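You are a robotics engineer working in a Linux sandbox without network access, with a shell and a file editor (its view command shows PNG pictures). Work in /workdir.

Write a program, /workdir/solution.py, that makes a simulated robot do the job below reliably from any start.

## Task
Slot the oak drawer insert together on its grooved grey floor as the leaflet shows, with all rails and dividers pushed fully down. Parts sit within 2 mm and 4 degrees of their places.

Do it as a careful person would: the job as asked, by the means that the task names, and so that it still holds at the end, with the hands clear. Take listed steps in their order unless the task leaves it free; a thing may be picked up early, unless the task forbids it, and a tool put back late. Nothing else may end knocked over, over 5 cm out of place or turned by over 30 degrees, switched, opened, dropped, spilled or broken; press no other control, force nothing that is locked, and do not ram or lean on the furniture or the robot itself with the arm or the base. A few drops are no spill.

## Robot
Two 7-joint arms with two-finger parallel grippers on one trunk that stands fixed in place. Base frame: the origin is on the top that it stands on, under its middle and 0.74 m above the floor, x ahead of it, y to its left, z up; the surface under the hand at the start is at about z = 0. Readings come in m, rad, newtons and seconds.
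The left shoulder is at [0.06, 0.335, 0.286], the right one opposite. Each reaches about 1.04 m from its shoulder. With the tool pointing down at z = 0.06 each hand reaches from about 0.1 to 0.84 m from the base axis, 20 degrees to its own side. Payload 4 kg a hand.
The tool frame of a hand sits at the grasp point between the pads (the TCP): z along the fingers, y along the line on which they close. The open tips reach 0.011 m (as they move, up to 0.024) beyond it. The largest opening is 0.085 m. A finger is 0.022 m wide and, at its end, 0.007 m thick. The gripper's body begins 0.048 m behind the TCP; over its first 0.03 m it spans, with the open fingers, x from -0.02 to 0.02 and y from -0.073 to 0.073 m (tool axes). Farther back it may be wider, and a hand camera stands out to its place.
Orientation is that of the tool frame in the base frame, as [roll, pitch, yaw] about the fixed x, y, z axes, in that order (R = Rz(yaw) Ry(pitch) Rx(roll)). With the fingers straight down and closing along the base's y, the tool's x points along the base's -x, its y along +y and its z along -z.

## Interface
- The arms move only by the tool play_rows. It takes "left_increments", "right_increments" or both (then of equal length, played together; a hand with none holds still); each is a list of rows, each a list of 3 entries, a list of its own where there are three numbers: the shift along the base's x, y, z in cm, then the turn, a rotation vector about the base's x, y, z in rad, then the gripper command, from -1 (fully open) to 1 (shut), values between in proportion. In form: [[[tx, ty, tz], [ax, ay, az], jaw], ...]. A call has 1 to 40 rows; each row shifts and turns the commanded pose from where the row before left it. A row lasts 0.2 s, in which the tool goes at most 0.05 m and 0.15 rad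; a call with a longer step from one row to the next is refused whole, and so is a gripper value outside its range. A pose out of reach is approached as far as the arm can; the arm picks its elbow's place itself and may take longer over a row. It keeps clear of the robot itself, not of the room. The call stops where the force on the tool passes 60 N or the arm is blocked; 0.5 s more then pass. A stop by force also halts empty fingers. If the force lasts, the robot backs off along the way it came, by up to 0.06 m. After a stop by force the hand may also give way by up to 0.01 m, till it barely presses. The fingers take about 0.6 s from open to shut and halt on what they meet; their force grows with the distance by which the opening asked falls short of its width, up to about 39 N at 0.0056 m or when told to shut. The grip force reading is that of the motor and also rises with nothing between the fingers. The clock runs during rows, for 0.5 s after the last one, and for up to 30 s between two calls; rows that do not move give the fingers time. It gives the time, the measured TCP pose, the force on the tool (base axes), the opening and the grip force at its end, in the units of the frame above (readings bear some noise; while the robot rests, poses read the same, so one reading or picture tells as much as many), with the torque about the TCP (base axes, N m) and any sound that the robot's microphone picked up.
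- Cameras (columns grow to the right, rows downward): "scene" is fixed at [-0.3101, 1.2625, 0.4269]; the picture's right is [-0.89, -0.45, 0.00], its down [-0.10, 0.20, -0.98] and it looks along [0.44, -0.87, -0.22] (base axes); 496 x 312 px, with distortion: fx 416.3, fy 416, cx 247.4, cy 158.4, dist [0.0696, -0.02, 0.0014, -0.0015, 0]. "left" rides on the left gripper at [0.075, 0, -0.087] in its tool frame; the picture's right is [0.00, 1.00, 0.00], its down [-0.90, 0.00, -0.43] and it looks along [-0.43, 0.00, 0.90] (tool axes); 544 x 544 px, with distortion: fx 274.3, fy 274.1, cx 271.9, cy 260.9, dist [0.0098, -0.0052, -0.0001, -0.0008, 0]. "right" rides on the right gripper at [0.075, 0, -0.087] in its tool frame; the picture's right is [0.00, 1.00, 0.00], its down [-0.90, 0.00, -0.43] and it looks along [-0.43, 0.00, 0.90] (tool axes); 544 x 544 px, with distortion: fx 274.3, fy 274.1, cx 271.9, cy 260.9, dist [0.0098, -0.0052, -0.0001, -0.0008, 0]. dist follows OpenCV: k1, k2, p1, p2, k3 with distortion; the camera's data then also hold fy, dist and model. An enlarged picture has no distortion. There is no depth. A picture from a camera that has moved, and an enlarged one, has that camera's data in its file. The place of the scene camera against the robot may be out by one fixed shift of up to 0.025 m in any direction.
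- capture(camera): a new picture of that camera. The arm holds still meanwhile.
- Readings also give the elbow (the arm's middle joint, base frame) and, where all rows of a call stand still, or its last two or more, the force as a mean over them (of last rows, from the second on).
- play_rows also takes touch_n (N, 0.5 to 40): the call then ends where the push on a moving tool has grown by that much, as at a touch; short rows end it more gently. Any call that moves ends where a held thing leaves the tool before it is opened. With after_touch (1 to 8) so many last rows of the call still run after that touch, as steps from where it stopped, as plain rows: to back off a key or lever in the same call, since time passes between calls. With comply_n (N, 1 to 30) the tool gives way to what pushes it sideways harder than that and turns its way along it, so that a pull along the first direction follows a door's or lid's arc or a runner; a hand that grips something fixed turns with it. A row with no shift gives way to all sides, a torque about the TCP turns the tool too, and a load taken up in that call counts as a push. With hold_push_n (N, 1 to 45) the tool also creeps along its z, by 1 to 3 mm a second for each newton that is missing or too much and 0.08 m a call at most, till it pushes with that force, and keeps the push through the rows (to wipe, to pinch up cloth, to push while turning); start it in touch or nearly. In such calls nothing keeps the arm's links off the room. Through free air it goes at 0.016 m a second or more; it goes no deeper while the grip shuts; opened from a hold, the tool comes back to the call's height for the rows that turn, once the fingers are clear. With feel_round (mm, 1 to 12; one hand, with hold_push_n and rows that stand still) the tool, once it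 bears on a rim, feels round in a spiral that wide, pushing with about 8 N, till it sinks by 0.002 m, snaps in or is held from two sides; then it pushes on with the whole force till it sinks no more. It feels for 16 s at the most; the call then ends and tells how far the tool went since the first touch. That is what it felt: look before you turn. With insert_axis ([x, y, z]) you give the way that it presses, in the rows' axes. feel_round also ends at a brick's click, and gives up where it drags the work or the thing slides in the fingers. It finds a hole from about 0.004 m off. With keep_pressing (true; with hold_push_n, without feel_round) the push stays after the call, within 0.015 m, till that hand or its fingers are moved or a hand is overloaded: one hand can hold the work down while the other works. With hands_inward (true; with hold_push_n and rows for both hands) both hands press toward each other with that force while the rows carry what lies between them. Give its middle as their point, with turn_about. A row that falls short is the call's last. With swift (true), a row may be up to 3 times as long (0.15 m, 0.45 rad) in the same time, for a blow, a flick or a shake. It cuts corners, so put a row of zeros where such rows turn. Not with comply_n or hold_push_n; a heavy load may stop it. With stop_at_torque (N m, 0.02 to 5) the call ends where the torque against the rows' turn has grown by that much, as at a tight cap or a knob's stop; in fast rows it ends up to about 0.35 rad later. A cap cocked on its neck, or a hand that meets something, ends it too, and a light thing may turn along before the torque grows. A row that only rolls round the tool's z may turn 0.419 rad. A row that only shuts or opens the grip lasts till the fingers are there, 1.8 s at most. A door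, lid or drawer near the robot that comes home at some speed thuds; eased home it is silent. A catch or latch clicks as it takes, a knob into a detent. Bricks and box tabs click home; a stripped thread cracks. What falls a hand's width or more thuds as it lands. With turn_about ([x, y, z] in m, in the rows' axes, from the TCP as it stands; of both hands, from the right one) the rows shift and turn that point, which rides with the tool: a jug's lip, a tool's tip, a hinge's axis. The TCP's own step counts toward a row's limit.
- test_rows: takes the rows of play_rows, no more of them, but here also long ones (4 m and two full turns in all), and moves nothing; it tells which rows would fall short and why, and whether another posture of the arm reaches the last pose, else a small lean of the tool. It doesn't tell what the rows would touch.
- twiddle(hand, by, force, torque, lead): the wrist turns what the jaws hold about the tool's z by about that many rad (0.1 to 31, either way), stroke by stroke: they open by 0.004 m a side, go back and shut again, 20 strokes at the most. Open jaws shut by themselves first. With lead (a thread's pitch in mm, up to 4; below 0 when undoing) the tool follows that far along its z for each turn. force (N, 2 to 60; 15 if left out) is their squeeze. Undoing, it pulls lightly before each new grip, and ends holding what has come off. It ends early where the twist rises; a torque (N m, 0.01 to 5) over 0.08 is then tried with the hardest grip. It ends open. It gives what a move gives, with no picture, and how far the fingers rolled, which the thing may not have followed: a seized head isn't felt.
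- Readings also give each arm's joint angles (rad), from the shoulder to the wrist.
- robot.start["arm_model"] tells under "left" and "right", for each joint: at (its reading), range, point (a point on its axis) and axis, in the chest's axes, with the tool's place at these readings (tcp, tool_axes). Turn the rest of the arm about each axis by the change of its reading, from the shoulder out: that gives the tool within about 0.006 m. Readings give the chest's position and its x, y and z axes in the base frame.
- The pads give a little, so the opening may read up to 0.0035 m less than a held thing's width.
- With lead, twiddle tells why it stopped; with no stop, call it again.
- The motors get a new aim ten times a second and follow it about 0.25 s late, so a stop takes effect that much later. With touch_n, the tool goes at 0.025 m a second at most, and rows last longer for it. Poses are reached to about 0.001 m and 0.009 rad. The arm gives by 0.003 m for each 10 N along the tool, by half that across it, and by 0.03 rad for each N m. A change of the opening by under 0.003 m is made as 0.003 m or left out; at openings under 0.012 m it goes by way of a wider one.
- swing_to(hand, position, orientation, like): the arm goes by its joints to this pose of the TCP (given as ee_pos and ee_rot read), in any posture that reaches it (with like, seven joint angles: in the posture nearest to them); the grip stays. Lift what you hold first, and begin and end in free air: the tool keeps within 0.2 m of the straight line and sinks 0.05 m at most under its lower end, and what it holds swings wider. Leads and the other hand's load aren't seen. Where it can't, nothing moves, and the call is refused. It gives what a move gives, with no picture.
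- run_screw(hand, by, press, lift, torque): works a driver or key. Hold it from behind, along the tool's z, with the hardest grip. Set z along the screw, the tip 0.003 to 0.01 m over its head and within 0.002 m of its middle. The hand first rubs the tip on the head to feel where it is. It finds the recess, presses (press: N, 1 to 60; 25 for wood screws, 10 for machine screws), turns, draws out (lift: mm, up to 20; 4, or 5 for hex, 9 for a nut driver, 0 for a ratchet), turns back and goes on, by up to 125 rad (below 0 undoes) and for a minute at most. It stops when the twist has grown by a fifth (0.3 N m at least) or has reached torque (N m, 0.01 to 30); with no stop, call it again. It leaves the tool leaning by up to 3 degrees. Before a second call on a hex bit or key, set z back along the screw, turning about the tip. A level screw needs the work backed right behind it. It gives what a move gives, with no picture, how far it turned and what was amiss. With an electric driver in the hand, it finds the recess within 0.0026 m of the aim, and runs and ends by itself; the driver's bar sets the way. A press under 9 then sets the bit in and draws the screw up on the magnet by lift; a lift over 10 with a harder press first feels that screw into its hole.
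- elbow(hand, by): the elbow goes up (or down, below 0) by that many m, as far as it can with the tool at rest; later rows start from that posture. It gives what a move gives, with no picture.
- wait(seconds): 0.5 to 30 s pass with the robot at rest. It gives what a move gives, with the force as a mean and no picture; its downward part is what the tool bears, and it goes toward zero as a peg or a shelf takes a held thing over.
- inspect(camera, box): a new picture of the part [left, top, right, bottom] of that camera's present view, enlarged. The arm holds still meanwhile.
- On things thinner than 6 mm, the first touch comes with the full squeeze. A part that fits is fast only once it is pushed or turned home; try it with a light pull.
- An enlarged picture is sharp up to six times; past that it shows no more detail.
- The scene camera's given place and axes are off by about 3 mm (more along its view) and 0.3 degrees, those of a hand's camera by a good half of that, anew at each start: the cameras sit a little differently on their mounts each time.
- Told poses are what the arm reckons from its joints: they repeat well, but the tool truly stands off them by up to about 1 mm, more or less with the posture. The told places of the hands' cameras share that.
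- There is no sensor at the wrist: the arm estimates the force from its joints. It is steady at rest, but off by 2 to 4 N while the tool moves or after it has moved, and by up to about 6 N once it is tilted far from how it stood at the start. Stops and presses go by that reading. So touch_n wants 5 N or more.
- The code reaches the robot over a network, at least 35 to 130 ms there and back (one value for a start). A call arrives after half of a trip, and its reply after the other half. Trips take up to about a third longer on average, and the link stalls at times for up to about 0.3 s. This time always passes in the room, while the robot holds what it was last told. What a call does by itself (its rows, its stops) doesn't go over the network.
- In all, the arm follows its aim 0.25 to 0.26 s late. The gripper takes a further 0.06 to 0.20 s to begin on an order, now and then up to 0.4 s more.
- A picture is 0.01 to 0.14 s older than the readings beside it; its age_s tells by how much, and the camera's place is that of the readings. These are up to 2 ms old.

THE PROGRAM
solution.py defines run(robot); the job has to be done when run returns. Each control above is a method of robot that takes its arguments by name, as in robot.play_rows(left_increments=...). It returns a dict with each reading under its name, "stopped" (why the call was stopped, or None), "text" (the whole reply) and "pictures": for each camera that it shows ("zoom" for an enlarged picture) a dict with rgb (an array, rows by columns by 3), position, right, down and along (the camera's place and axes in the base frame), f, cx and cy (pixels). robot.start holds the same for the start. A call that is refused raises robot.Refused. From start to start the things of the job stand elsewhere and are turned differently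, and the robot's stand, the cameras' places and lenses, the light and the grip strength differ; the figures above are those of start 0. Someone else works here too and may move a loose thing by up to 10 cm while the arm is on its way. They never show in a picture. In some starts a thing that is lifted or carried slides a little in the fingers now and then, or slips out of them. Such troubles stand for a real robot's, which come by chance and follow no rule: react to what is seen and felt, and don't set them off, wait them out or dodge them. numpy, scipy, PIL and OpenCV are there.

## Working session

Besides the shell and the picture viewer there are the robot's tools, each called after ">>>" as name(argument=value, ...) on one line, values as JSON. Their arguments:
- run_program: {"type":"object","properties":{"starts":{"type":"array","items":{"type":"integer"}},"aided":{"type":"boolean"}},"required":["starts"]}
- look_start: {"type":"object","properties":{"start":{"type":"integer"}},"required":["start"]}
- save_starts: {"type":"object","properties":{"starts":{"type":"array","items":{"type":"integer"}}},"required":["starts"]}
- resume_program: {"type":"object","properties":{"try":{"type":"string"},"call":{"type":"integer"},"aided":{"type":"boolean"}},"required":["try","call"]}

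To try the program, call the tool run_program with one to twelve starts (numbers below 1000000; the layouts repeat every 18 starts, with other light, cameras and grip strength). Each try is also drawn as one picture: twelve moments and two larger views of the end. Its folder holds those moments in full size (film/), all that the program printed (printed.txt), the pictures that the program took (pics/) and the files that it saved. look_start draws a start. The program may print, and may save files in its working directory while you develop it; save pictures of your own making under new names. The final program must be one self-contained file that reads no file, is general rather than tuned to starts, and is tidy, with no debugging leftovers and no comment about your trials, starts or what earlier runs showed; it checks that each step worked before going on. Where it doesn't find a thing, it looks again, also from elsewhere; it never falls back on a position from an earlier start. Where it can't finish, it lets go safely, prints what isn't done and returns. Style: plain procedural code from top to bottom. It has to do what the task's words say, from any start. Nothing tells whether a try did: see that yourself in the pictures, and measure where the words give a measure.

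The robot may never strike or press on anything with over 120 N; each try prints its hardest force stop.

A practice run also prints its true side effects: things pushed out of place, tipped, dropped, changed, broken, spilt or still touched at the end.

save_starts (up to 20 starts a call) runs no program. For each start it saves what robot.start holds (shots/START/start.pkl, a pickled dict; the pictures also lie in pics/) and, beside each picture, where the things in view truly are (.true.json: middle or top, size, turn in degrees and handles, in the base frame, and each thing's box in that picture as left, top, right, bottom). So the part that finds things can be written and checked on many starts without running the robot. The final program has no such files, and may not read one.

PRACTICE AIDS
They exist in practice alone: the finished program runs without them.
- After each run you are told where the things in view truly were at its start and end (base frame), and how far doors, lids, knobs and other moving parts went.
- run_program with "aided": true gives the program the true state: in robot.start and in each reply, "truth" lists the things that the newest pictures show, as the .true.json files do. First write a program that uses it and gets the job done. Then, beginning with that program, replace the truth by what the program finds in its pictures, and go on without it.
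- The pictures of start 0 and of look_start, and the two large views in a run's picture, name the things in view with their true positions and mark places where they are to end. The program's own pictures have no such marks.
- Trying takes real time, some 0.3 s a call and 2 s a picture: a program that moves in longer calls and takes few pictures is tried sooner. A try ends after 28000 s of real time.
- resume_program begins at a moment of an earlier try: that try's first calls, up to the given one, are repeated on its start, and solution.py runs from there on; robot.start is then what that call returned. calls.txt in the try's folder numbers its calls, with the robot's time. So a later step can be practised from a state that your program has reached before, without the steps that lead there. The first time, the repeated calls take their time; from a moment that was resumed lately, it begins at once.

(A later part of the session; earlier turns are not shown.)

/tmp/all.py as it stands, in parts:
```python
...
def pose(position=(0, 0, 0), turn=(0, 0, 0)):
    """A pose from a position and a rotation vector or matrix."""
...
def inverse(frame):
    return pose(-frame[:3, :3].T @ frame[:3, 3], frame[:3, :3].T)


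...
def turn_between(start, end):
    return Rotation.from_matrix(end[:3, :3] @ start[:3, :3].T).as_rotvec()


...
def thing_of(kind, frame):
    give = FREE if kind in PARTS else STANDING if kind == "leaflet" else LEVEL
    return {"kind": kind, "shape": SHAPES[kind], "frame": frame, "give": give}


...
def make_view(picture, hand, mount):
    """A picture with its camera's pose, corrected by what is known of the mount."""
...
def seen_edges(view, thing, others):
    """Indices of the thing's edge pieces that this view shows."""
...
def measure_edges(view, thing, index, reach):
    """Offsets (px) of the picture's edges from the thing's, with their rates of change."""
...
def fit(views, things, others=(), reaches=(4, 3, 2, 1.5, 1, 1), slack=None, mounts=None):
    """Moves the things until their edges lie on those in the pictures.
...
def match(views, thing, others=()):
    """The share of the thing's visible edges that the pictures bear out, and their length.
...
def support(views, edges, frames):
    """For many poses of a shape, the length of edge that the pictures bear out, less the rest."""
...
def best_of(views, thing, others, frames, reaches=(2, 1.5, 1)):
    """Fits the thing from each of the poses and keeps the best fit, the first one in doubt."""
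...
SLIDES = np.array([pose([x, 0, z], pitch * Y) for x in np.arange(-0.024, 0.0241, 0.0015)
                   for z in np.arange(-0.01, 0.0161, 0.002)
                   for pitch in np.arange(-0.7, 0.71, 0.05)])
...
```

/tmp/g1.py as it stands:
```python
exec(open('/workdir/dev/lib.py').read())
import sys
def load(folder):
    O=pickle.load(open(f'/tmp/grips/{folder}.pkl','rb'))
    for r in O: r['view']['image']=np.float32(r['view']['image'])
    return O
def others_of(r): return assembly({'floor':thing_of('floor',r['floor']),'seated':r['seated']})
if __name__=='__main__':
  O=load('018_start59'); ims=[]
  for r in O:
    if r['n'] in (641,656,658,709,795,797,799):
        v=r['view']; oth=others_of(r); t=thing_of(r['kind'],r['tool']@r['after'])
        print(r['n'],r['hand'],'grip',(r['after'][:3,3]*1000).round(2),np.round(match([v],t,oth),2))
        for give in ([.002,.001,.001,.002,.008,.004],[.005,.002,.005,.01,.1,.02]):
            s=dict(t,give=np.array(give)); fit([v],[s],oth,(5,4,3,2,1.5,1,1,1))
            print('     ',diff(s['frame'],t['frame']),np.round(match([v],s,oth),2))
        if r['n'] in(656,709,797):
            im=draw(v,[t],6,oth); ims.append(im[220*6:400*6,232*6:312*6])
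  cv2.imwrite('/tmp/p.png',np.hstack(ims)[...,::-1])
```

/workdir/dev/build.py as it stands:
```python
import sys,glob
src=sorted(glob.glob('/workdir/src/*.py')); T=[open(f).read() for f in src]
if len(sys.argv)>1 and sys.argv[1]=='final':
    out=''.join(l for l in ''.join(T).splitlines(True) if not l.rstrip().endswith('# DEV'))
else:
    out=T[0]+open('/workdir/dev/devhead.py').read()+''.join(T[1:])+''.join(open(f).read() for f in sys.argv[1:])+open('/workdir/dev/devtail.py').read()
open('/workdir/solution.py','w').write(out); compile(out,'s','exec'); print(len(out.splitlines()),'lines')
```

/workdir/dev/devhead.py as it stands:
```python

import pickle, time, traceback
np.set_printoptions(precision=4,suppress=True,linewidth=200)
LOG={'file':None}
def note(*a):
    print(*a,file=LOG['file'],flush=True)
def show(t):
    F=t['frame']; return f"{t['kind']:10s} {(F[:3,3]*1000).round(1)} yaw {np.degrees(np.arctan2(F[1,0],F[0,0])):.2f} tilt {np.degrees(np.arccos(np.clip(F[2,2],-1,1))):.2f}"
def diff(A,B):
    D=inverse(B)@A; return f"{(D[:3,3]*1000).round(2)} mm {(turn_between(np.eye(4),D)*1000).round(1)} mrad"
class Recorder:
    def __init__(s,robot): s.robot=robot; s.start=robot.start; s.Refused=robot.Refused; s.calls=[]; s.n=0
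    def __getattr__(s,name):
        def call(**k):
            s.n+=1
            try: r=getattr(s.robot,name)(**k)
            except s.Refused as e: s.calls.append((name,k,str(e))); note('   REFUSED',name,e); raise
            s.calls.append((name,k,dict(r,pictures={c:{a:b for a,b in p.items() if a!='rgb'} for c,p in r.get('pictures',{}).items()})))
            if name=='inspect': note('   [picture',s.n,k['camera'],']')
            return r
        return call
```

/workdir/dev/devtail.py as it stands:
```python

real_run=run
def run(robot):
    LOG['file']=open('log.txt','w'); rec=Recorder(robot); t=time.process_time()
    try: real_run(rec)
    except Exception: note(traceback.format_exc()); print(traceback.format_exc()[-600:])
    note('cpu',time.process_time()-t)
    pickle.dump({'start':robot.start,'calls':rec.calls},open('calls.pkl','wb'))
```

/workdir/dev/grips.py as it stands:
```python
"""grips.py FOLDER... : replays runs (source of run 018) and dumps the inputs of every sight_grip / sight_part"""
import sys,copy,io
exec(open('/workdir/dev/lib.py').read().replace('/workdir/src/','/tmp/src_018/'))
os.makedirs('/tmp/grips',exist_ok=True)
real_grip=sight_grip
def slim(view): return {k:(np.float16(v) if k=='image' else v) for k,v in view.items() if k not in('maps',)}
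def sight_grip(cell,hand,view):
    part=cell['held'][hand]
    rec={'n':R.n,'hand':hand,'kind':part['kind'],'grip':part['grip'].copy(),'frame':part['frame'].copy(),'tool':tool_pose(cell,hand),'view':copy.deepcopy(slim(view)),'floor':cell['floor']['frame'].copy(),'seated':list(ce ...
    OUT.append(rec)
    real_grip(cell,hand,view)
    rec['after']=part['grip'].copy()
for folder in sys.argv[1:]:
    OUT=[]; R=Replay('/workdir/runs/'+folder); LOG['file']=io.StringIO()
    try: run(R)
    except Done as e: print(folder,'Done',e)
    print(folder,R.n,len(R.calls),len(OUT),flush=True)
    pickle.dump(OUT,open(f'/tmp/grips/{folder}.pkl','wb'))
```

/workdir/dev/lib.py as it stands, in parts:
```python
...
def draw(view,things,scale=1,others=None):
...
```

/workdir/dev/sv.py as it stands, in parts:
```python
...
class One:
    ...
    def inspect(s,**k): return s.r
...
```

```bash
cd /workdir; (python3 dev/grips.py 018_start54 018_start58 018_start60 018_start61 > /tmp/a.txt 2>&1 & python3 dev/grips.py 018_start62 018_start63 018_start65 > /tmp/b.txt 2>&1; wait); grep -h ^018 /tmp/a.txt /tmp/b.txt
cat > /tmp/g2.py <<'E'
exec(open('/tmp/g1.py').read().split("if __name__")[0])
def cross_share(view,thing,others,tool):
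    index=seen_edges(view,thing,others); e=thing['shape']['fine']
    along=e['along'][index]@(inverse(tool)@thing['frame'])[:3,:3].T
    index=index[np.abs(along[:,1])>0.9]
    if not len(index): return 1,0
    f=measure_edges(view,thing,index,1.2); hit=f['clear']*np.exp(-.5*(f['offset']/1.2)**2)
    return hit@f['length']/f['length'].sum(),len(index)
if __name__=='__main__':
 for folder in sys.argv[1:]:
  for r in load(folder):
    v=r['view']; oth=others_of(r); t=thing_of(r['kind'],r['tool']@r['grip']); axes=np.abs(r['grip'][:3,:3].T)
    a=dict(t,give=np.r_[axes@[.002,.001,.001],axes@[.002,.008,.004]]); fit([v],[a],oth,(5,4,3,2,1.5,1))
    b=dict(t,give=np.r_[axes@[.006,.001,.006],axes@[.002,.004,.004]]); fit([v],[b],oth,(8,6,4,3,2,1.5,1))
    d=lambda s:(inverse(r['tool'])@s['frame'])[:3,3]*1000-r['grip'][:3,3]*1000
    p=lambda s:1000*turn_between(r['grip'],inverse(r['tool'])@s['frame'])[1]
    print(folder[-2:],r['n'],r['kind'][0],round(r['width']*1000),'| %.2f %.2f %2d'%(match([v],a,oth)[0],*cross_share(v,a,oth,r['tool'])),'%5.1f %5.1f %4.0f'%(d(a)[0],d(a)[2],p(a)),'| %.2f %.2f %2d'%(match([v],b,oth)[0],*cross_share(v,b,oth,r['tool'])),'%5.1f %5.1f %4.0f'%(d(b)[0],d(b)[2],p(b)))
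E
(python3 /tmp/g2.py 018_start5{4,5,6,7,8,9} > /tmp/a.txt & python3 /tmp/g2.py 018_start6{0,1,2,3,4,5} > /tmp/b.txt; wait); cat /tmp/a.txt /tmp/b.txt > /tmp/g2.txt; wc -l /tmp/g2.txt; awk '$7<0.72 || $14-$7>0.1 || $17>1.6 || $17<-1.6' /tmp/g2.txt | wc -l;  awk '$14-$7>0.08 || $17>1.8 || $17<-1.8' /tmp/g2.txt | head -70
```

```text
018_start54 548 548 43
018_start58 485 485 45
018_start60 470 470 44
018_start61 492 492 45
018_start62 564 564 47
018_start63 471 471 44
018_start65 493 493 45
569 /tmp/g2.txt
197
54 239 l 12 | 0.77 0.58 12   0.7   0.3    1 | 0.83 0.77 12   1.3   0.1    0
54 241 l 12 | 0.73 0.62 12   0.1   0.0    1 | 0.81 0.76 12   0.7  -0.3   -0
54 286 l 12 | 0.77 0.61 12   0.4   0.1    0 | 0.83 0.75 12   1.1  -0.2   -0
54 327 l 12 | 0.55 0.27 12  -0.3   2.1   -5 | 0.71 0.58 14   1.9   4.4    1
54 513 d 12 | 0.51 0.42  6   0.9   0.1   -1 | 0.52 0.84  6  -0.4   4.0   -0
55 95 c 12 | 0.74 0.51 14   0.1  -0.4    1 | 0.75 0.63 14   0.8  -1.5    0
55 107 c 12 | 0.76 0.54 14  -0.0   0.2   -3 | 0.72 0.63 14   0.6  -1.5   -1
55 346 d 12 | 0.53 0.49  6   1.2   0.0   -1 | 0.67 0.86  6   0.1   3.5   -0
55 387 d 12 | 0.35 0.03  6   0.0  -0.1    0 | 0.60 0.67  6   2.4   3.2    0
55 389 d 12 | 0.50 0.36  6   2.0   0.2   -0 | 0.56 0.64  6   0.5   5.1    0
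56 310 d 12 | 0.67 0.62  6  -0.6   0.1    1 | 0.61 0.68  6   0.6  -3.2    0
56 454 d 12 | 0.77 0.85  6  -0.6   0.2    1 | 0.79 0.96  6  -1.0   1.4    0
57 176 l 12 | 0.75 0.61 12   0.3   0.9   -2 | 0.85 0.75 12  -0.4   2.2   -0
57 466 d 12 | 0.42 0.14  6  -0.4  -0.1    0 | 0.67 0.66  6   2.3   1.6   -0
57 468 d 12 | 0.52 0.35  8  -0.1   0.1    1 | 0.59 0.54  8  -2.5   2.2    0
57 494 d 12 | 0.61 0.39  6  -0.2   0.1    0 | 0.73 0.70  6   0.6  -1.9   -0
57 506 d 12 | 0.63 0.43  6   0.1  -0.1    1 | 0.73 0.70  6  -0.9   2.1    0
57 508 d 12 | 0.57 0.50  8  -0.9  -0.2    1 | 0.66 0.68  8  -1.8   2.0    0
57 510 d 12 | 0.64 0.53  8   1.2   0.1   -1 | 0.67 0.73  8   2.0  -1.4   -1
58 70 c 12 | 0.66 0.35 16   0.8   0.9   -3 | 0.86 0.72 16   1.6   4.4    1
58 332 d 12 | 0.73 0.60  6  -0.0   0.1   -1 | 0.76 0.75  6   1.7  -1.2   -0
58 449 d 12 | 0.66 0.52  6   1.1   0.1   -1 | 0.79 0.87  6  -0.2   3.7   -0
59 221 l 12 | 0.75 0.58 12  -0.6   1.0   -6 | 0.84 0.76 12  -0.7   3.5   -0
59 223 l 12 | 0.71 0.58 12   0.3   0.6   -5 | 0.85 0.75 12   0.4   2.7    0
59 247 l 12 | 0.70 0.60 12  -0.6   0.6   -4 | 0.78 0.61 12  -0.6   2.3   -1
59 256 l 12 | 0.74 0.55 12   0.1   0.6   -3 | 0.82 0.67 12   0.8   1.8   -0
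59 264 l 12 | 0.75 0.53 12  -0.1   0.3   -2 | 0.83 0.68 12   0.7   1.2    0
59 404 d 12 | 0.73 0.62  6   0.2  -0.2   -2 | 0.80 0.72  6   1.7  -1.6    0
59 420 d 12 | 0.68 0.66  6  -0.6   0.0    1 | 0.77 0.79  6  -1.1   1.2    0
59 492 d 12 | 0.87 0.89  6  -0.4   0.2    0 | 0.89 0.98  4  -0.4   0.3    0
59 656 d 12 | 0.72 0.68  6   0.2   0.2   -1 | 0.84 0.85  6  -0.9   3.6   -0
59 658 d 12 | 0.73 0.60  6   0.5   0.1   -1 | 0.83 0.93  6  -0.7   3.4   -0
59 681 d 12 | 0.82 0.82  6  -0.2   0.0   -1 | 0.78 0.79  6   0.5  -2.0   -0
59 709 d 12 | 0.72 0.57  6   0.0  -0.0   -1 | 0.79 0.92  6  -1.3   3.2   -0
59 719 d 12 | 0.73 0.60  6   0.1  -0.0   -1 | 0.88 0.94  6  -1.3   3.5   -0
59 729 d 12 | 0.72 0.58  6   0.1   0.0   -1 | 0.85 0.93  6  -1.2   3.5   -0
59 739 d 12 | 0.73 0.60  6   0.1  -0.0   -1 | 0.85 0.95  6  -1.0   2.9   -0
59 741 d 12 | 0.71 0.67  6  -0.1   0.1    0 | 0.85 0.87  6  -1.7   3.5   -0
60 346 d 12 | 0.79 0.76  6  -0.1  -0.3   -2 | 0.80 0.74  6   0.4  -2.1   -0
61 67 c 12 | 0.62 0.38 16  -0.0   0.9   -3 | 0.78 0.69 16   0.6   3.8    1
61 110 c 12 | 0.71 0.51 12   0.2  -0.3   -0 | 0.76 0.66 12   0.8  -1.5   -1
61 322 d 12 | 0.82 0.93  6  -0.5   0.1    2 | 0.75 0.91  6   0.4  -2.3   -0
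61 365 d 12 | 0.47 0.33  6   0.4   0.1    0 | 0.59 0.74  6   2.7  -1.7   -0
61 414 d 12 | 0.75 0.73  8  -0.9   0.4    1 | 0.78 0.81  8  -2.0   1.6   -0
61 440 d 12 | 0.75 0.77  6  -0.3   0.1    1 | 0.78 0.96  6   1.5  -1.3   -0
62 71 c 12 | 0.52 0.44 16   1.3   0.6   -3 | 0.54 0.51 16  -1.7   3.6   -0
62 487 d 12 | 0.41 0.18  6  -0.3  -0.2   -0 | 0.64 0.71  6   2.3   1.0    0
63 259 l 12 | 0.81 0.61 12   0.1  -0.6    1 | 0.83 0.75 12   0.4  -1.7    0
63 345 d 12 | 0.73 0.55  8  -0.0   0.8   -0 | 0.78 0.62  8  -1.3   2.1   -0
64 133 l 12 | 0.75 0.60 12  -0.8   0.3   -3 | 0.81 0.62 12  -0.8   2.4    0
64 135 l 12 | 0.78 0.61 12   0.3   0.5   -3 | 0.80 0.63 12   0.5   2.4   -0
64 350 d 12 | 0.78 0.72  6   0.2  -0.1   -0 | 0.80 0.74  4  -2.6   2.2    0
64 574 d 12 | 0.33 0.18  8   0.6   0.1    0 | 0.57 0.62  8   4.5   0.1    0
65 354 d 12 | 0.69 0.52  6  -0.4   0.2    0 | 0.73 0.70  6   1.4  -1.3   -0
```

```bash
cd /workdir && cat > /tmp/g3.py <<'E'
exec(open('/tmp/g1.py').read().split("if __name__")[0])
import re
def hold_match(view, part, others):
    index = seen_edges(view, part, others)
    if not len(index): return 0
    found = measure_edges(view, part, index, 1.2)
    hit = found["clear"] * np.exp(-0.5 * (found["offset"] / 1.2) ** 2)
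    across = np.abs(part["shape"]["fine"]["along"][index] @ part["grip"][1, :3]) > 0.9
    return np.average(hit, weights=found["length"] * np.where(across, W, 1))
def old(view,part,tool,others):
    axes = np.abs(part["grip"][:3, :3].T)
    seen = dict(part, give=np.r_[axes @ [0.002, 0.001, 0.001], axes @ [0.002, 0.008, 0.004]])
    fit([view], [seen], others, (5, 4, 3, 2, 1.5, 1))
    share = match([view], seen, others)[0]
    if share < 0.7:
        frames = tool @ SLIDES @ part["grip"]
        likely = frames[np.argsort(-support([view], part["shape"]["fine"], frames))[:6]]
        shifted = dict(seen, give=3 * seen["give"])
        best_of([view], shifted, others, [seen["frame"], *likely], (3, 2, 1.5, 1))
        if match([view], shifted, others)[0] > share + 0.1:
            seen = shifted
    return seen['frame']
exec(open('/tmp/new.py').read())
def sequences(folder):
    O=load(folder); L=open(f'/workdir/runs/{folder}/log.txt').read().splitlines()
    byn={r['n']:r for r in O}; seq=[]; out=[]; n=0; slot=False
    for l in L:
        m=re.match(r'\s+\[picture (\d+)',l)
        if m:
            n=int(m[1])
            if n in byn: seq.append(byn[n])
        if l.startswith('== take') or l.startswith('!!'):
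            if seq: out.append((seq,last))
            seq=[]; last=None
        m=re.match(r'\s+attempt \d height (\S+)',l)
        if m and float(m[1])<6: last=(float(m[1]),seq[-1]['after'])
    if seq: out.append((seq,last))
    return out
for folder in sys.argv[2:]:
  for seq,last in sequences(folder):
    est=globals()[sys.argv[1]]; grip=seq[0]['grip']; track=[]
    for r in seq[:6]:
        part=dict(thing_of(r['kind'],r['tool']@grip),grip=grip)
        grip=inverse(r['tool'])@est(r['view'],part,r['tool'],others_of(r)); track.append(grip)
    g0=seq[0]['grip']; f=lambda g:'%4.1f %4.1f %4.0f'%(1000*(g[0,3]-g0[0,3]),1000*(g[2,3]-g0[2,3]),1000*turn_between(g0,g)[1])
    k=min(2,len(seq)-1)
    if last: tz=1000*(last[1][2,3]-g0[2,3])+last[0]; err=1000*(track[k][2,3]-g0[2,3])-tz
    else: tz=err=np.nan
    print(folder[-2:],seq[0]['n'],seq[0]['kind'][0],'true %4.1f err %4.1f :'%(tz,err),' | '.join(map(f,track)),flush=True)
E
cat > /tmp/new.py <<'E'
W=3
def new(view,part,tool,others):
    axes = np.abs(part["grip"][:3, :3].T)
    give = np.r_[axes @ [0.002, 0.001, 0.001], axes @ [0.002, 0.008, 0.004]]
    seen = dict(part, give=give)
    fit([view], [seen], others, (5, 4, 3, 2, 1.5, 1))
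    score=hold_match(view,seen,others)
    sunk = dict(part, give=np.r_[axes @ [0.005, 0.001, 0.005], give[3:]])
    fit([view], [sunk], others, (8, 6, 4, 3, 2, 1.5, 1))
    if hold_match(view,sunk,others)>score+0.09: seen=sunk; score=hold_match(view,sunk,others)
    if score < 0.65:
        frames = tool @ SLIDES @ part["grip"]
        likely = frames[np.argsort(-support([view], part["shape"]["fine"], frames))[:6]]
        shifted = dict(seen, give=3 * give)
        best_of([view], shifted, others, [seen["frame"], *likely], (3, 2, 1.5, 1))
        if hold_match(view, shifted, others) > score + 0.1:
            seen = shifted
    return seen['frame']
E
cat > /tmp/g3.sh <<'E'
(python3 /tmp/g3.py $1 018_start5{4,5,6,7,8,9} > /tmp/a.txt 2>&1 & python3 /tmp/g3.py $1 018_start6{0,1,2,3,4,5} > /tmp/b.txt 2>&1; wait); cat /tmp/a.txt /tmp/b.txt > /tmp/g3_$1.txt
awk '$5!="nan"{n++; s+=$7*$7; if($7>1.2||$7<-1.2)b++} END{print n, "rms",sqrt(s/n),"bad",b}' /tmp/g3_$1.txt
awk '$5!="nan" && ($7>1.2||$7<-1.2||$5>1.5||$5<-1.5)' /tmp/g3_$1.txt | cut -c1-150
E
bash /tmp/g3.sh old; bash /tmp/g3.sh new
```

```text
132 rms 0.818396 bad 11
54 324 l true  4.4 err -0.0 : -0.2  0.5   -4 |  2.2  4.6    7 |  2.3  4.4    9 |  2.4  4.2    8
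54 513 d true  4.3 err -1.8 :  0.5  2.3   55 |  0.7  2.3   53 |  1.4  2.5   53
55 342 d true  4.1 err -0.4 :  0.1  0.3    0 | -0.1  0.4   -1 |  0.1  3.8   -1 | -0.2  3.9   -1
55 387 d true 12.2 err -0.2 :  2.8  2.0   50 | -0.4 12.0  -45 | -0.4 12.0  -44 | -0.4 12.3  -43 | -0.5 11.8  -43
56 268 l true  2.0 err -1.3 :  0.1  0.4   -1 | -0.1  0.8   -3 |  0.1  0.7   -3
57 172 l true  1.8 err -0.3 :  0.1  0.7   -4 |  0.1  0.5   -6 |  0.4  1.5   -8 |  0.1  2.3   -9
57 438 d true  3.6 err -3.7 :  0.3 -0.1   -1 | -0.8 -0.3   -1 | -0.6 -0.1   -1 |  4.0 -1.6   56 | -0.8  3.5    3 | -0.9  3.6    4
58 67 c true  5.1 err  1.3 : -0.5  0.2   -2 |  0.1  6.2   -5 | -0.0  6.4   -5 | -0.4  6.4   -9
58 170 l true -1.3 err  1.4 :  0.4 -0.0    2 |  0.2 -0.1    4 |  0.4  0.1    5 |  0.3 -0.1    8
58 394 d true  6.7 err -1.3 :  1.3  5.5   72 |  1.5  5.3   70 |  1.5  5.4   69 |  1.6  5.8   69
58 449 d true  3.8 err  0.2 : -0.4  4.0   -4 | -0.2  4.2   -4 | -0.4  4.0   -5
59 219 l true  4.2 err -1.9 : -0.3  0.8   -2 | -0.9  1.7   -7 | -0.5  2.3  -12 | -1.1  2.9  -16 | -1.0  3.6  -19 | -1.1  3.9  -21
59 656 d true  3.2 err -2.9 :  0.2  0.2   -1 |  0.7  0.3   -2 |  0.6  0.3   -3 |  0.3  0.4   -4 |  0.5  0.3   -5 |  0.5  0.2   -6
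61 67 c true  5.5 err -0.8 : -0.3  5.1   -5 |  0.2  5.1   -5 |  0.1  4.7   -5 |  0.1  4.8   -7
61 95 c true -0.4 err  1.6 : -0.7  0.6   -4 | -0.4  1.1   -7 | -0.7  1.1   -6 | -0.5  0.9   -6
61 363 d true  3.7 err -0.1 :  0.2  0.3    0 |  1.1  3.5   -9 |  1.3  3.7  -10 |  1.2  3.7  -12
62 66 c true 15.0 err  1.2 :  0.1  0.1   -2 |  1.3 -0.2   -2 |  1.2 16.2   -7 |  1.5 15.9   -4 |  1.6 15.8   -4 |  1.7 15.6   -4
62 487 d true  9.9 err -0.9 :  0.5  8.9   44 |  1.0  8.8   42 |  1.0  8.9   42 |  0.2  9.3   43
63 67 c true  1.9 err -1.3 : -0.4  0.3   -2 |  0.1  0.6   -1 | -0.2  0.6   -1 |  0.3  0.4    3
64 130 l true  2.4 err -1.2 : -0.1  0.5   -2 | -0.9  0.7   -6 | -0.6  1.2   -8 | -0.2  1.8   -9
65 173 l true -0.2 err  1.3 :  0.1  0.7   -3 |  0.9  1.0   -2 |  0.6  1.2   -1 |  1.0  1.0   -2
132 rms 0.765942 bad 9
54 324 l true  4.4 err  0.1 : -0.2  0.5   -4 |  2.0  4.7    2 |  2.2  4.5    6 |  2.3  4.3    7
54 513 d true  4.3 err -1.8 :  0.5  2.3   55 |  0.7  2.3   53 |  1.4  2.5   53
55 342 d true  4.1 err -0.2 :  0.1  0.3    0 | -0.1  0.4   -1 | -0.0  3.9   -2 | -0.3  4.0   -2
55 387 d true 12.2 err -0.1 :  2.4  3.1    1 | -0.5 12.2  -46 | -0.5 12.1  -46 | -0.5 12.4  -44 | -0.6 11.9  -45
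56 268 l true  2.0 err -1.3 :  0.1  0.4   -1 | -0.1  0.8   -3 |  0.1  0.7   -3
57 172 l true  1.8 err -0.3 :  0.1  0.7   -4 |  0.1  0.5   -6 |  0.4  1.5   -8 |  0.1  2.3   -9
57 438 d true  3.6 err -3.7 :  0.3 -0.1   -1 | -0.8 -0.3   -1 | -0.6 -0.1   -1 |  1.6  1.5   -1 | -1.0  3.7   -1 | -1.1  3.9   -0
58 67 c true  5.1 err -0.3 : -0.5  0.2   -2 |  1.1  4.7    1 |  1.1  4.8    2 |  0.8  5.0    0
58 170 l true -1.3 err  1.4 :  0.4 -0.0    2 |  0.2 -0.1    4 |  0.4  0.1    5 |  0.3 -0.1    8
58 394 d true  6.7 err -1.3 :  1.3  5.5   72 |  1.5  5.3   70 |  1.5  5.4   69 |  1.6  5.8   69
58 449 d true  3.8 err -0.0 : -0.2  3.7   -0 |  0.1  3.9   -1 | -0.2  3.8   -2
59 219 l true  4.2 err  0.2 : -0.3  0.8   -2 | -0.9  4.2   -3 | -0.5  4.4   -4 | -1.3  4.6   -7 | -0.8  5.2   -9 | -0.7  5.3   -9
59 656 d true  3.2 err  0.7 : -0.9  3.6   -1 | -0.6  3.7   -2 | -0.7  3.9   -2 | -0.9  3.8   -4 | -0.9  3.6   -6 | -0.9  3.6   -6
61 67 c true  5.5 err -1.6 :  0.6  3.8    1 |  0.9  4.3    1 |  0.9  3.9    1 |  0.9  4.1   -1
61 95 c true -0.4 err  1.6 : -0.7  0.6   -4 | -0.4  1.1   -7 | -0.7  1.1   -6 | -0.0 -0.3   -8
61 363 d true  3.7 err -0.1 :  0.2  0.3    0 |  1.1  3.5   -9 |  1.3  3.7  -10 |  1.2  3.7  -12
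62 66 c true 15.0 err  1.2 :  0.1  0.1   -2 |  1.3 -0.2   -2 |  1.2 16.2   -7 |  1.5 15.9   -4 |  1.6 15.8   -4 |  1.7 15.6   -4
62 487 d true  9.9 err  0.8 :  2.3  0.9    1 | -0.4 10.6    8 | -0.3 10.6    9 | -2.2 12.1    9
63 67 c true  1.9 err -1.3 : -0.4  0.3   -2 |  0.1  0.6   -1 | -0.2  0.6   -1 |  0.3  0.4    3
64 130 l true  2.4 err -1.2 : -0.1  0.5   -2 | -0.9  0.7   -6 | -0.6  1.2   -8 | -0.2  1.8   -9
65 173 l true -0.2 err  1.3 :  0.1  0.7   -3 |  0.9  1.0   -2 |  0.6  1.2   -1 |  1.0  1.0   -2
```

```bash
cd /workdir && cat >> /tmp/new.py <<'E'
def slides_of(pitches,dz=0.002): return np.array([pose([x, 0, z], pitch * Y) for x in np.arange(-0.024, 0.0241, 0.0015) for z in np.arange(-0.01, 0.0201, dz) for pitch in pitches])
SINK=slides_of([0],0.001); TIP=slides_of(np.arange(-0.7,0.71,0.05))
def two(view,part,tool,others,factor=3,margin=0.09,doubts=(0.8,0.65)):
    axes = np.abs(part["grip"][:3, :3].T)
    give = np.r_[axes @ [0.002, 0.001, 0.001], axes @ [0.002, 0.008, 0.004]]
    seen = dict(part, give=give)
    fit([view], [seen], others, (5, 4, 3, 2, 1.5, 1))
    for slides,doubt in zip((SINK,TIP),doubts):
        share=hold_match(view,seen,others)
        if share<doubt:
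            frames = tool @ slides @ part["grip"]
            likely = frames[np.argsort(-support([view], part["shape"]["fine"], frames))[:6]]
            shifted = dict(seen, give=factor * give)
            best_of([view], shifted, others, [seen["frame"], *likely], (3, 2, 1.5, 1))
            if hold_match(view, shifted, others) > share + margin:
                seen = shifted
    return seen['frame']
def twob(*a): return two(*a,factor=2,margin=0.08)
E
bash /tmp/g3.sh two; bash /tmp/g3.sh twob | head -1; awk '$5=="nan"' /tmp/g3_two.txt | cut -c1-130 | grep -v ': *-\?0\.[0-9] *-\?0\.[0-9] *-\?[0-9]$'
```

```text
132 rms 0.816729 bad 13
54 324 l true  4.4 err -0.0 : -0.2  0.5   -4 |  2.3  4.6    8 |  2.3  4.4    9 |  2.4  4.2    8
54 513 d true  4.3 err  0.3 : -0.8  4.5   -6 | -0.8  4.6   -7 | -1.7  4.6   -6
55 342 d true  4.1 err -0.4 :  0.1  0.3    0 | -0.1  0.4   -1 |  0.1  3.8   -1 | -0.2  3.9   -1
55 387 d true 12.2 err -2.0 : -5.9 10.5    2 | -5.3 15.7    8 |  1.0 10.2   -3 |  1.5 10.2   -4 |  1.2  9.9   -6
56 268 l true  2.0 err -1.3 :  0.1  0.4   -1 | -0.1  0.8   -3 |  0.1  0.7   -3
57 172 l true  1.8 err  1.8 :  0.1  0.7   -4 |  0.1  0.5   -6 | -1.4  3.6    2 | -1.1  3.7    2
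57 438 d true  3.6 err -3.7 :  0.3 -0.1   -1 | -0.8 -0.3   -1 | -0.6 -0.1   -1 |  3.3  0.1   -0 | -1.4  4.2   -6 | -1.4  4.2   -6
58 67 c true  5.1 err  1.3 : -0.5  0.2   -2 |  0.1  6.2   -5 | -0.0  6.4   -5 | -0.4  6.4   -9
58 170 l true -1.3 err  1.4 :  0.4 -0.0    2 |  0.2 -0.1    4 |  0.4  0.1    5 |  0.3 -0.1    8
58 217 l true -0.6 err  1.6 : -1.0  1.4   -3 | -1.1  1.2   -1 | -0.8  1.0    1 | -1.0  0.5    4
58 394 d true  6.7 err  1.6 : -0.8  8.5    4 | -0.5  8.2    3 | -0.5  8.3    3 | -2.3 10.3   12
58 449 d true  3.8 err  0.4 : -0.6  4.2   -6 | -0.3  4.3   -6 | -0.6  4.2   -8
59 219 l true  4.2 err  0.2 : -0.3  0.8   -2 | -0.9  4.2   -5 | -0.5  4.4   -6 | -1.3  4.6   -9 | -0.5  5.0  -10 | -0.2  4.9  -11
59 656 d true  3.2 err  1.3 : -1.6  4.4  -12 | -1.2  4.4  -13 | -1.2  4.5  -12 | -1.4  4.3  -13 | -1.3  4.1  -14 | -1.3  4.1  -14
61 67 c true  5.5 err -0.8 : -0.3  5.1   -5 |  0.2  5.1   -5 |  0.1  4.7   -5 |  0.1  4.8   -7
61 95 c true -0.4 err  1.6 : -0.7  0.6   -4 | -0.4  1.1   -7 | -0.7  1.1   -6 | -0.3 -0.3  -13
61 363 d true  3.7 err  0.0 :  0.2  0.3    0 |  1.0  3.7  -11 |  1.2  3.8  -12 |  1.2  3.7  -14
62 66 c true 15.0 err  1.3 :  0.1  0.1   -2 |  1.3 -0.2   -2 |  1.1 16.3   -8 |  1.4 15.9   -5 |  1.6 15.7   -4 |  1.7 15.6   -5
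62 487 d true  9.9 err  1.2 : -1.2 11.1   -2 | -0.8 11.0   -1 | -0.7 11.1   -1 | -2.9 12.8   -0
63 67 c true  1.9 err -1.3 : -0.4  0.3   -2 |  0.1  0.6   -1 | -0.2  0.6   -1 |  0.3  0.4    3
64 130 l true  2.4 err  1.0 : -0.1  0.5   -2 | -1.8  3.7  -14 | -1.5  3.4  -14 | -1.3  2.9  -12
65 173 l true -0.2 err  1.3 :  0.1  0.7   -3 |  0.9  1.0   -2 |  0.6  1.2   -1 |  1.0  1.0   -2
132 rms 0.808993 bad 12
54 96 c true  nan err  nan : -0.3  0.3   -1 |  0.2  0.1   -3
54 497 d true  nan err  nan :  0.1  0.1   -2 | -0.7  0.3   -5
56 252 l true  nan err  nan :  0.5 -0.3    3 |  0.1 -0.0    4
56 438 d true  nan err  nan : -0.4  0.9    1 | -0.5  1.7    1
58 433 d true  nan err  nan : -0.5  0.7    3 | -0.0  1.2    3
59 576 d true  nan err  nan : -0.8  0.5   -2 | -1.4  1.0    0
59 638 d true  nan err  nan : -0.6  0.1    4 | -1.3  0.6    6
61 258 l true  nan err  nan :  0.1  0.1    2 |  0.2 -0.1    4
62 260 l true  nan err  nan :  0.1 -0.6   -2 |  0.1 -1.3   -2
64 172 l true  nan err  nan : -0.6  0.2   -1 | -0.5  0.3   -2
64 496 d true  nan err  nan :  0.1  1.9   29 | -0.0  1.1   32
64 558 d true  nan err  nan : -0.2  0.1   -0 | -0.3  0.4   29
64 574 d true  nan err  nan : -9.6 -6.8  515
65 263 l true  nan err  nan :  1.1 -0.9    6 |  1.5 -1.0    7
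```

```bash
cd /workdir && sed -n '388,396p' runs/018_start55/calls.txt | cut -c1-140; head -3 runs/018_start55/calls.txt | cut -c1-200; python3 - <<'E'
import pickle
for f in ('018_start55','018_start58'):
    print([(r['n'],r['hand']) for r in pickle.load(open(f'/tmp/grips/{f}.pkl','rb')) if 380<r['n']<425])
E
cp solution.py /tmp/solution_dev018.py; cat > solution.py <<'E'
import pickle
def run(robot):
    out=[]
    for hand in ('left','right'):
        if robot.start.get(hand+'_finger_gap',0.012)<0.014:
            for box in ([0,0,544,544],[172,205,372,405]):
                out.append((hand,box,robot.inspect(camera=hand,box=box)['pictures']['zoom']))
    pickle.dump(out,open('zoom.pkl','wb'))
E
```

```text
388 596.7 s swing_to
389 596.8 s inspect
390 600.3 s play_rows
391 600.4 s inspect
392 601.6 s play_rows
393 602.4 s play_rows
394 603.1 s play_rows
395 603.9 s play_rows
396 604.8 s play_rows
1 1.9 s play_rows
2 4.3 s play_rows
3 9.9 s swing_to
[(387, 'right'), (389, 'right'), (391, 'right'), (412, 'right'), (423, 'right')]
[(394, 'left'), (396, 'left'), (398, 'left'), (421, 'left')]
```

>>> resume_program(try="018_start55", call=390)

```text
start 55: the program ran to its end; ended at 601 s after 2 calls; force stops 0; side effects: insert stop is still touched; picture: runs/019_start55/film.png
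truly, at the start (base frame, m): grooved insert floor middle [0.293, 0.058, 0.006], turned -152.0 degrees; cross rail middle [0.472, -0.216, 0.034], turned 5.0 degrees; cross rail middle [0.477, -0.266, 0.034], turned 5.0 degrees; cross rail middle [0.481, -0.316, 0.034], turned 5.0 degrees; long rail middle [0.438, 0.522, 0.023], turned 0.0 degrees; long rail middle [0.493, 0.449, 0.032], turned -6.0 degrees; long rail middle [0.425, 0.37, 0.032], turned 0.0 degrees; long rail middle [0.425, 0.32, 0.032], turned 0.0 degrees; short dark divider middle [0.11, -0.171, 0.023], turned 24.0 degrees; short dark divider middle [0.309, -0.106, 0.023], turned 177.0 degrees; short dark divider middle [0.458, -0.147, 0.023], turned 173.0 degrees; short dark divider middle [0.481, -0.384, 0.032], turned -65.0 degrees; cross rail board middle [0.434, -0.295, 0.009], turned -85.0 degrees; small carcass door middle [0.779, -0.111, 0.191], turned to 0.0 degrees (shut 0.0, open 100.0); drawer insert leaflet middle [0.637, 0.06, 0.133], turned -90.0 degrees; long rail board middle [0.425, 0.395, 0.009], turned -90.0 degrees
truly, at the end (base frame, m): grooved insert floor middle [0.293, 0.058, 0.006], turned -152.0 degrees; cross rail middle [0.403, 0.117, 0.033], turned -62.0 degrees; cross rail middle [0.262, 0.041, 0.033], turned 118.0 degrees; cross rail middle [0.183, -0.001, 0.033], turned 118.0 degrees; long rail middle [0.279, 0.084, 0.035], turned -152.0 degrees; long rail middle [0.307, 0.031, 0.035], turned -152.0 degrees; long rail middle [0.336, -0.021, 0.035], turned -152.0 degrees; long rail middle [0.25, 0.137, 0.035], turned -152.0 degrees; short dark divider middle [0.383, 0.038, 0.035], turned -62.0 degrees; short dark divider middle [0.309, -0.106, 0.023], turned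 177.0 degrees; short dark divider middle [0.326, 0.143, 0.035], turned -61.0 degrees; short dark divider middle [0.311, 0.067, 0.091], turned -62.0 degrees; drawer insert leaflet middle [0.637, 0.06, 0.133], turned -90.0 degrees; long rail board middle [0.425, 0.395, 0.009], turned -90.0 degrees; cross rail board middle [0.434, -0.295, 0.009], turned -85.0 degrees
truly, parts that move: small carcass door turns from 0 (shut) to 100 (open) degrees: 0 at the start, 0 to 0 on the way, 0 at the end; front right foot stem slides from 0 (shut) to 10 (open) mm: -0 at the start, -0 to -0 on the way, -0 at the end; front right foot turns from 0 (shut) to 720 (open) degrees: -0 at the start, -0 to -0 on the way, -0 at the end
```

>>> resume_program(try="018_start58", call=397)

```text
start 58: the program ran to its end; ended at 617 s after 2 calls; force stops 0; side effects: insert stop is still touched; picture: runs/020_start58/film.png
truly, at the start (base frame, m): grooved insert floor middle [0.351, 0.12, 0.006], turned -92.0 degrees; cross rail middle [0.465, -0.176, 0.034], turned 1.0 degrees; cross rail middle [0.466, -0.226, 0.034], turned 1.0 degrees; cross rail middle [0.467, -0.276, 0.034], turned 1.0 degrees; long rail middle [0.449, 0.571, 0.023], turned 4.0 degrees; long rail middle [0.473, 0.511, 0.032], turned 164.0 degrees; long rail middle [0.425, 0.42, 0.032], turned 0.0 degrees; long rail middle [0.425, 0.37, 0.032], turned 0.0 degrees; short dark divider middle [0.182, -0.017, 0.023], turned -95.0 degrees; short dark divider middle [0.28, -0.059, 0.023], turned -5.0 degrees; short dark divider middle [0.378, -0.314, 0.032], turned -162.0 degrees; short dark divider middle [0.234, -0.325, 0.006], turned 72.0 degrees; cross rail board middle [0.421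, -0.252, 0.009], turned -89.0 degrees; drawer insert leaflet middle [0.628, 0.088, 0.133], turned -92.0 degrees; small carcass door middle [0.779, -0.061, 0.191], turned to 0.0 degrees (shut 0.0, open 100.0); long rail board middle [0.425, 0.445, 0.009], turned -90.0 degrees
truly, at the end (base frame, m): grooved insert floor middle [0.351, 0.12, 0.006], turned -92.0 degrees; cross rail middle [0.345, -0.005, 0.033], turned -2.0 degrees; cross rail middle [0.356, 0.245, 0.033], turned -2.0 degrees; cross rail middle [0.349, 0.085, 0.033], turned 178.0 degrees; long rail middle [0.321, 0.121, 0.035], turned -92.0 degrees; long rail middle [0.38, 0.118, 0.035], turned -92.0 degrees; long rail middle [0.441, 0.116, 0.035], turned -92.0 degrees; long rail middle [0.261, 0.123, 0.035], turned -92.0 degrees; short dark divider middle [0.413, 0.187, 0.035], turned 178.0 degrees; short dark divider middle [0.286, 0.042, 0.089], turned -3.0 degrees; short dark divider middle [0.293, 0.192, 0.035], turned -2.0 degrees; short dark divider middle [0.234, -0.325, 0.006], turned 72.0 degrees; drawer insert leaflet middle [0.628, 0.088, 0.133], turned -92.0 degrees; cross rail board middle [0.421, -0.252, 0.009], turned -89.0 degrees; long rail board middle [0.425, 0.445, 0.009], turned -90.0 degrees
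truly, parts that move: small carcass door turns from 0 (shut) to 100 (open) degrees: 0 at the start, 0 to 0 on the way, 0 at the end; front right foot stem slides from 0 (shut) to 10 (open) mm: -0 at the start, -0 to -0 on the way, -0 at the end; front right foot turns from 0 (shut) to 720 (open) degrees: -0 at the start, -0 to -0 on the way, -0 at the end
```

```bash
cd /workdir && python3 dev/build.py final; ls runs/019_start55 runs/020_start58; cat > /tmp/z1.py <<'E'
exec(open('/tmp/g3.py').read().split('def sequences')[0])
ims=[]
for folder,src,n in (('019_start55','018_start55',391),('020_start58','018_start58',398)):
    Zs=pickle.load(open(f'/workdir/runs/{folder}/zoom.pkl','rb')); O=load(src); r=[r for r in O if r['n']==n][0]
    first=[q for q in O if q['n']==n-4][0]
    whole=make_view(Zs[0][2],r['hand'],np.eye(4)); mount=inverse(whole['frame'])@r['view']['frame']
    for hand,box,pic in Zs:
        v=make_view(pic,hand,mount); v['blocks']=r['view']['blocks']; oth=others_of(r)
        g0=first['grip']; f=lambda g:'%4.1f %4.1f %4.0f'%(1000*(g[0,3]-g0[0,3]),1000*(g[2,3]-g0[2,3]),1000*turn_between(g0,g)[1])
        for est in (old,new,two):
            part=dict(thing_of('divider',r['tool']@g0),grip=g0); F=est(v,part,r['tool'],oth); s=dict(part,frame=F)
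            free=dict(s,give=np.array([.005,.002,.005,.005,.1,.01])); fit([v],[free],oth,(4,3,2,2,1.5,1.5))
            print(folder,box[0],est.__name__,f(inverse(r['tool'])@F),round(hold_match(v,s,oth),2),'free',f(inverse(r['tool'])@free['frame']),round(hold_match(v,free,oth),2),'z',round(1000*F[2,3],1),round(1000*free['frame'][2,3],1))
        im=draw(v,[free],1 if box[0] else 3,oth)
        ims.append(im if box[0] else cv2.resize(im[205*3:405*3,172*3:372*3],(544,544)))
cv2.imwrite('/tmp/p.png',np.hstack([i[:,130:420] for i in ims])[...,::-1])
E
python3 /tmp/z1.py
```

```text
1796 lines
runs/019_start55:
calls.txt
film
film.png
pics
printed.txt
solution.py
zoom.pkl

runs/020_start58:
calls.txt
film
film.png
pics
printed.txt
solution.py
zoom.pkl
019_start55 0 old -0.5 12.1  -46 0.86 free -0.3 11.9  -42 0.86 z 91.8 91.9
019_start55 0 new -0.5 12.1  -46 0.86 free -0.3 11.9  -42 0.86 z 91.8 91.9
019_start55 0 two  0.8 10.5  -12 0.8 free  0.1 11.4  -34 0.86 z 93.4 92.5
019_start55 172 old -8.0 10.2 -548 0.52 free -7.8 10.3 -538 0.52 z 93.4 93.3
019_start55 172 new -8.0 10.2 -548 0.52 free -7.8 10.3 -538 0.52 z 93.4 93.3
019_start55 172 two -6.3 18.7 -312 0.73 free -6.5 18.8 -320 0.75 z 84.9 84.8
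020_start58 0 old -1.0  9.0   -7 0.83 free -1.1  9.1  -11 0.84 z 87.6 87.5
020_start58 0 new -1.0  9.0   -7 0.83 free -1.1  9.1  -11 0.84 z 87.6 87.5
020_start58 0 two -1.0  9.0   -7 0.83 free -1.1  9.1  -11 0.84 z 87.6 87.5
020_start58 172 old -7.0 15.3 -102 0.72 free -7.0 15.2 -100 0.73 z 81.7 81.8
020_start58 172 new -7.0 15.3 -102 0.72 free -7.0 15.2 -100 0.73 z 81.7 81.8
020_start58 172 two -7.0 15.3 -102 0.72 free -7.0 15.2 -100 0.73 z 81.7 81.8
```

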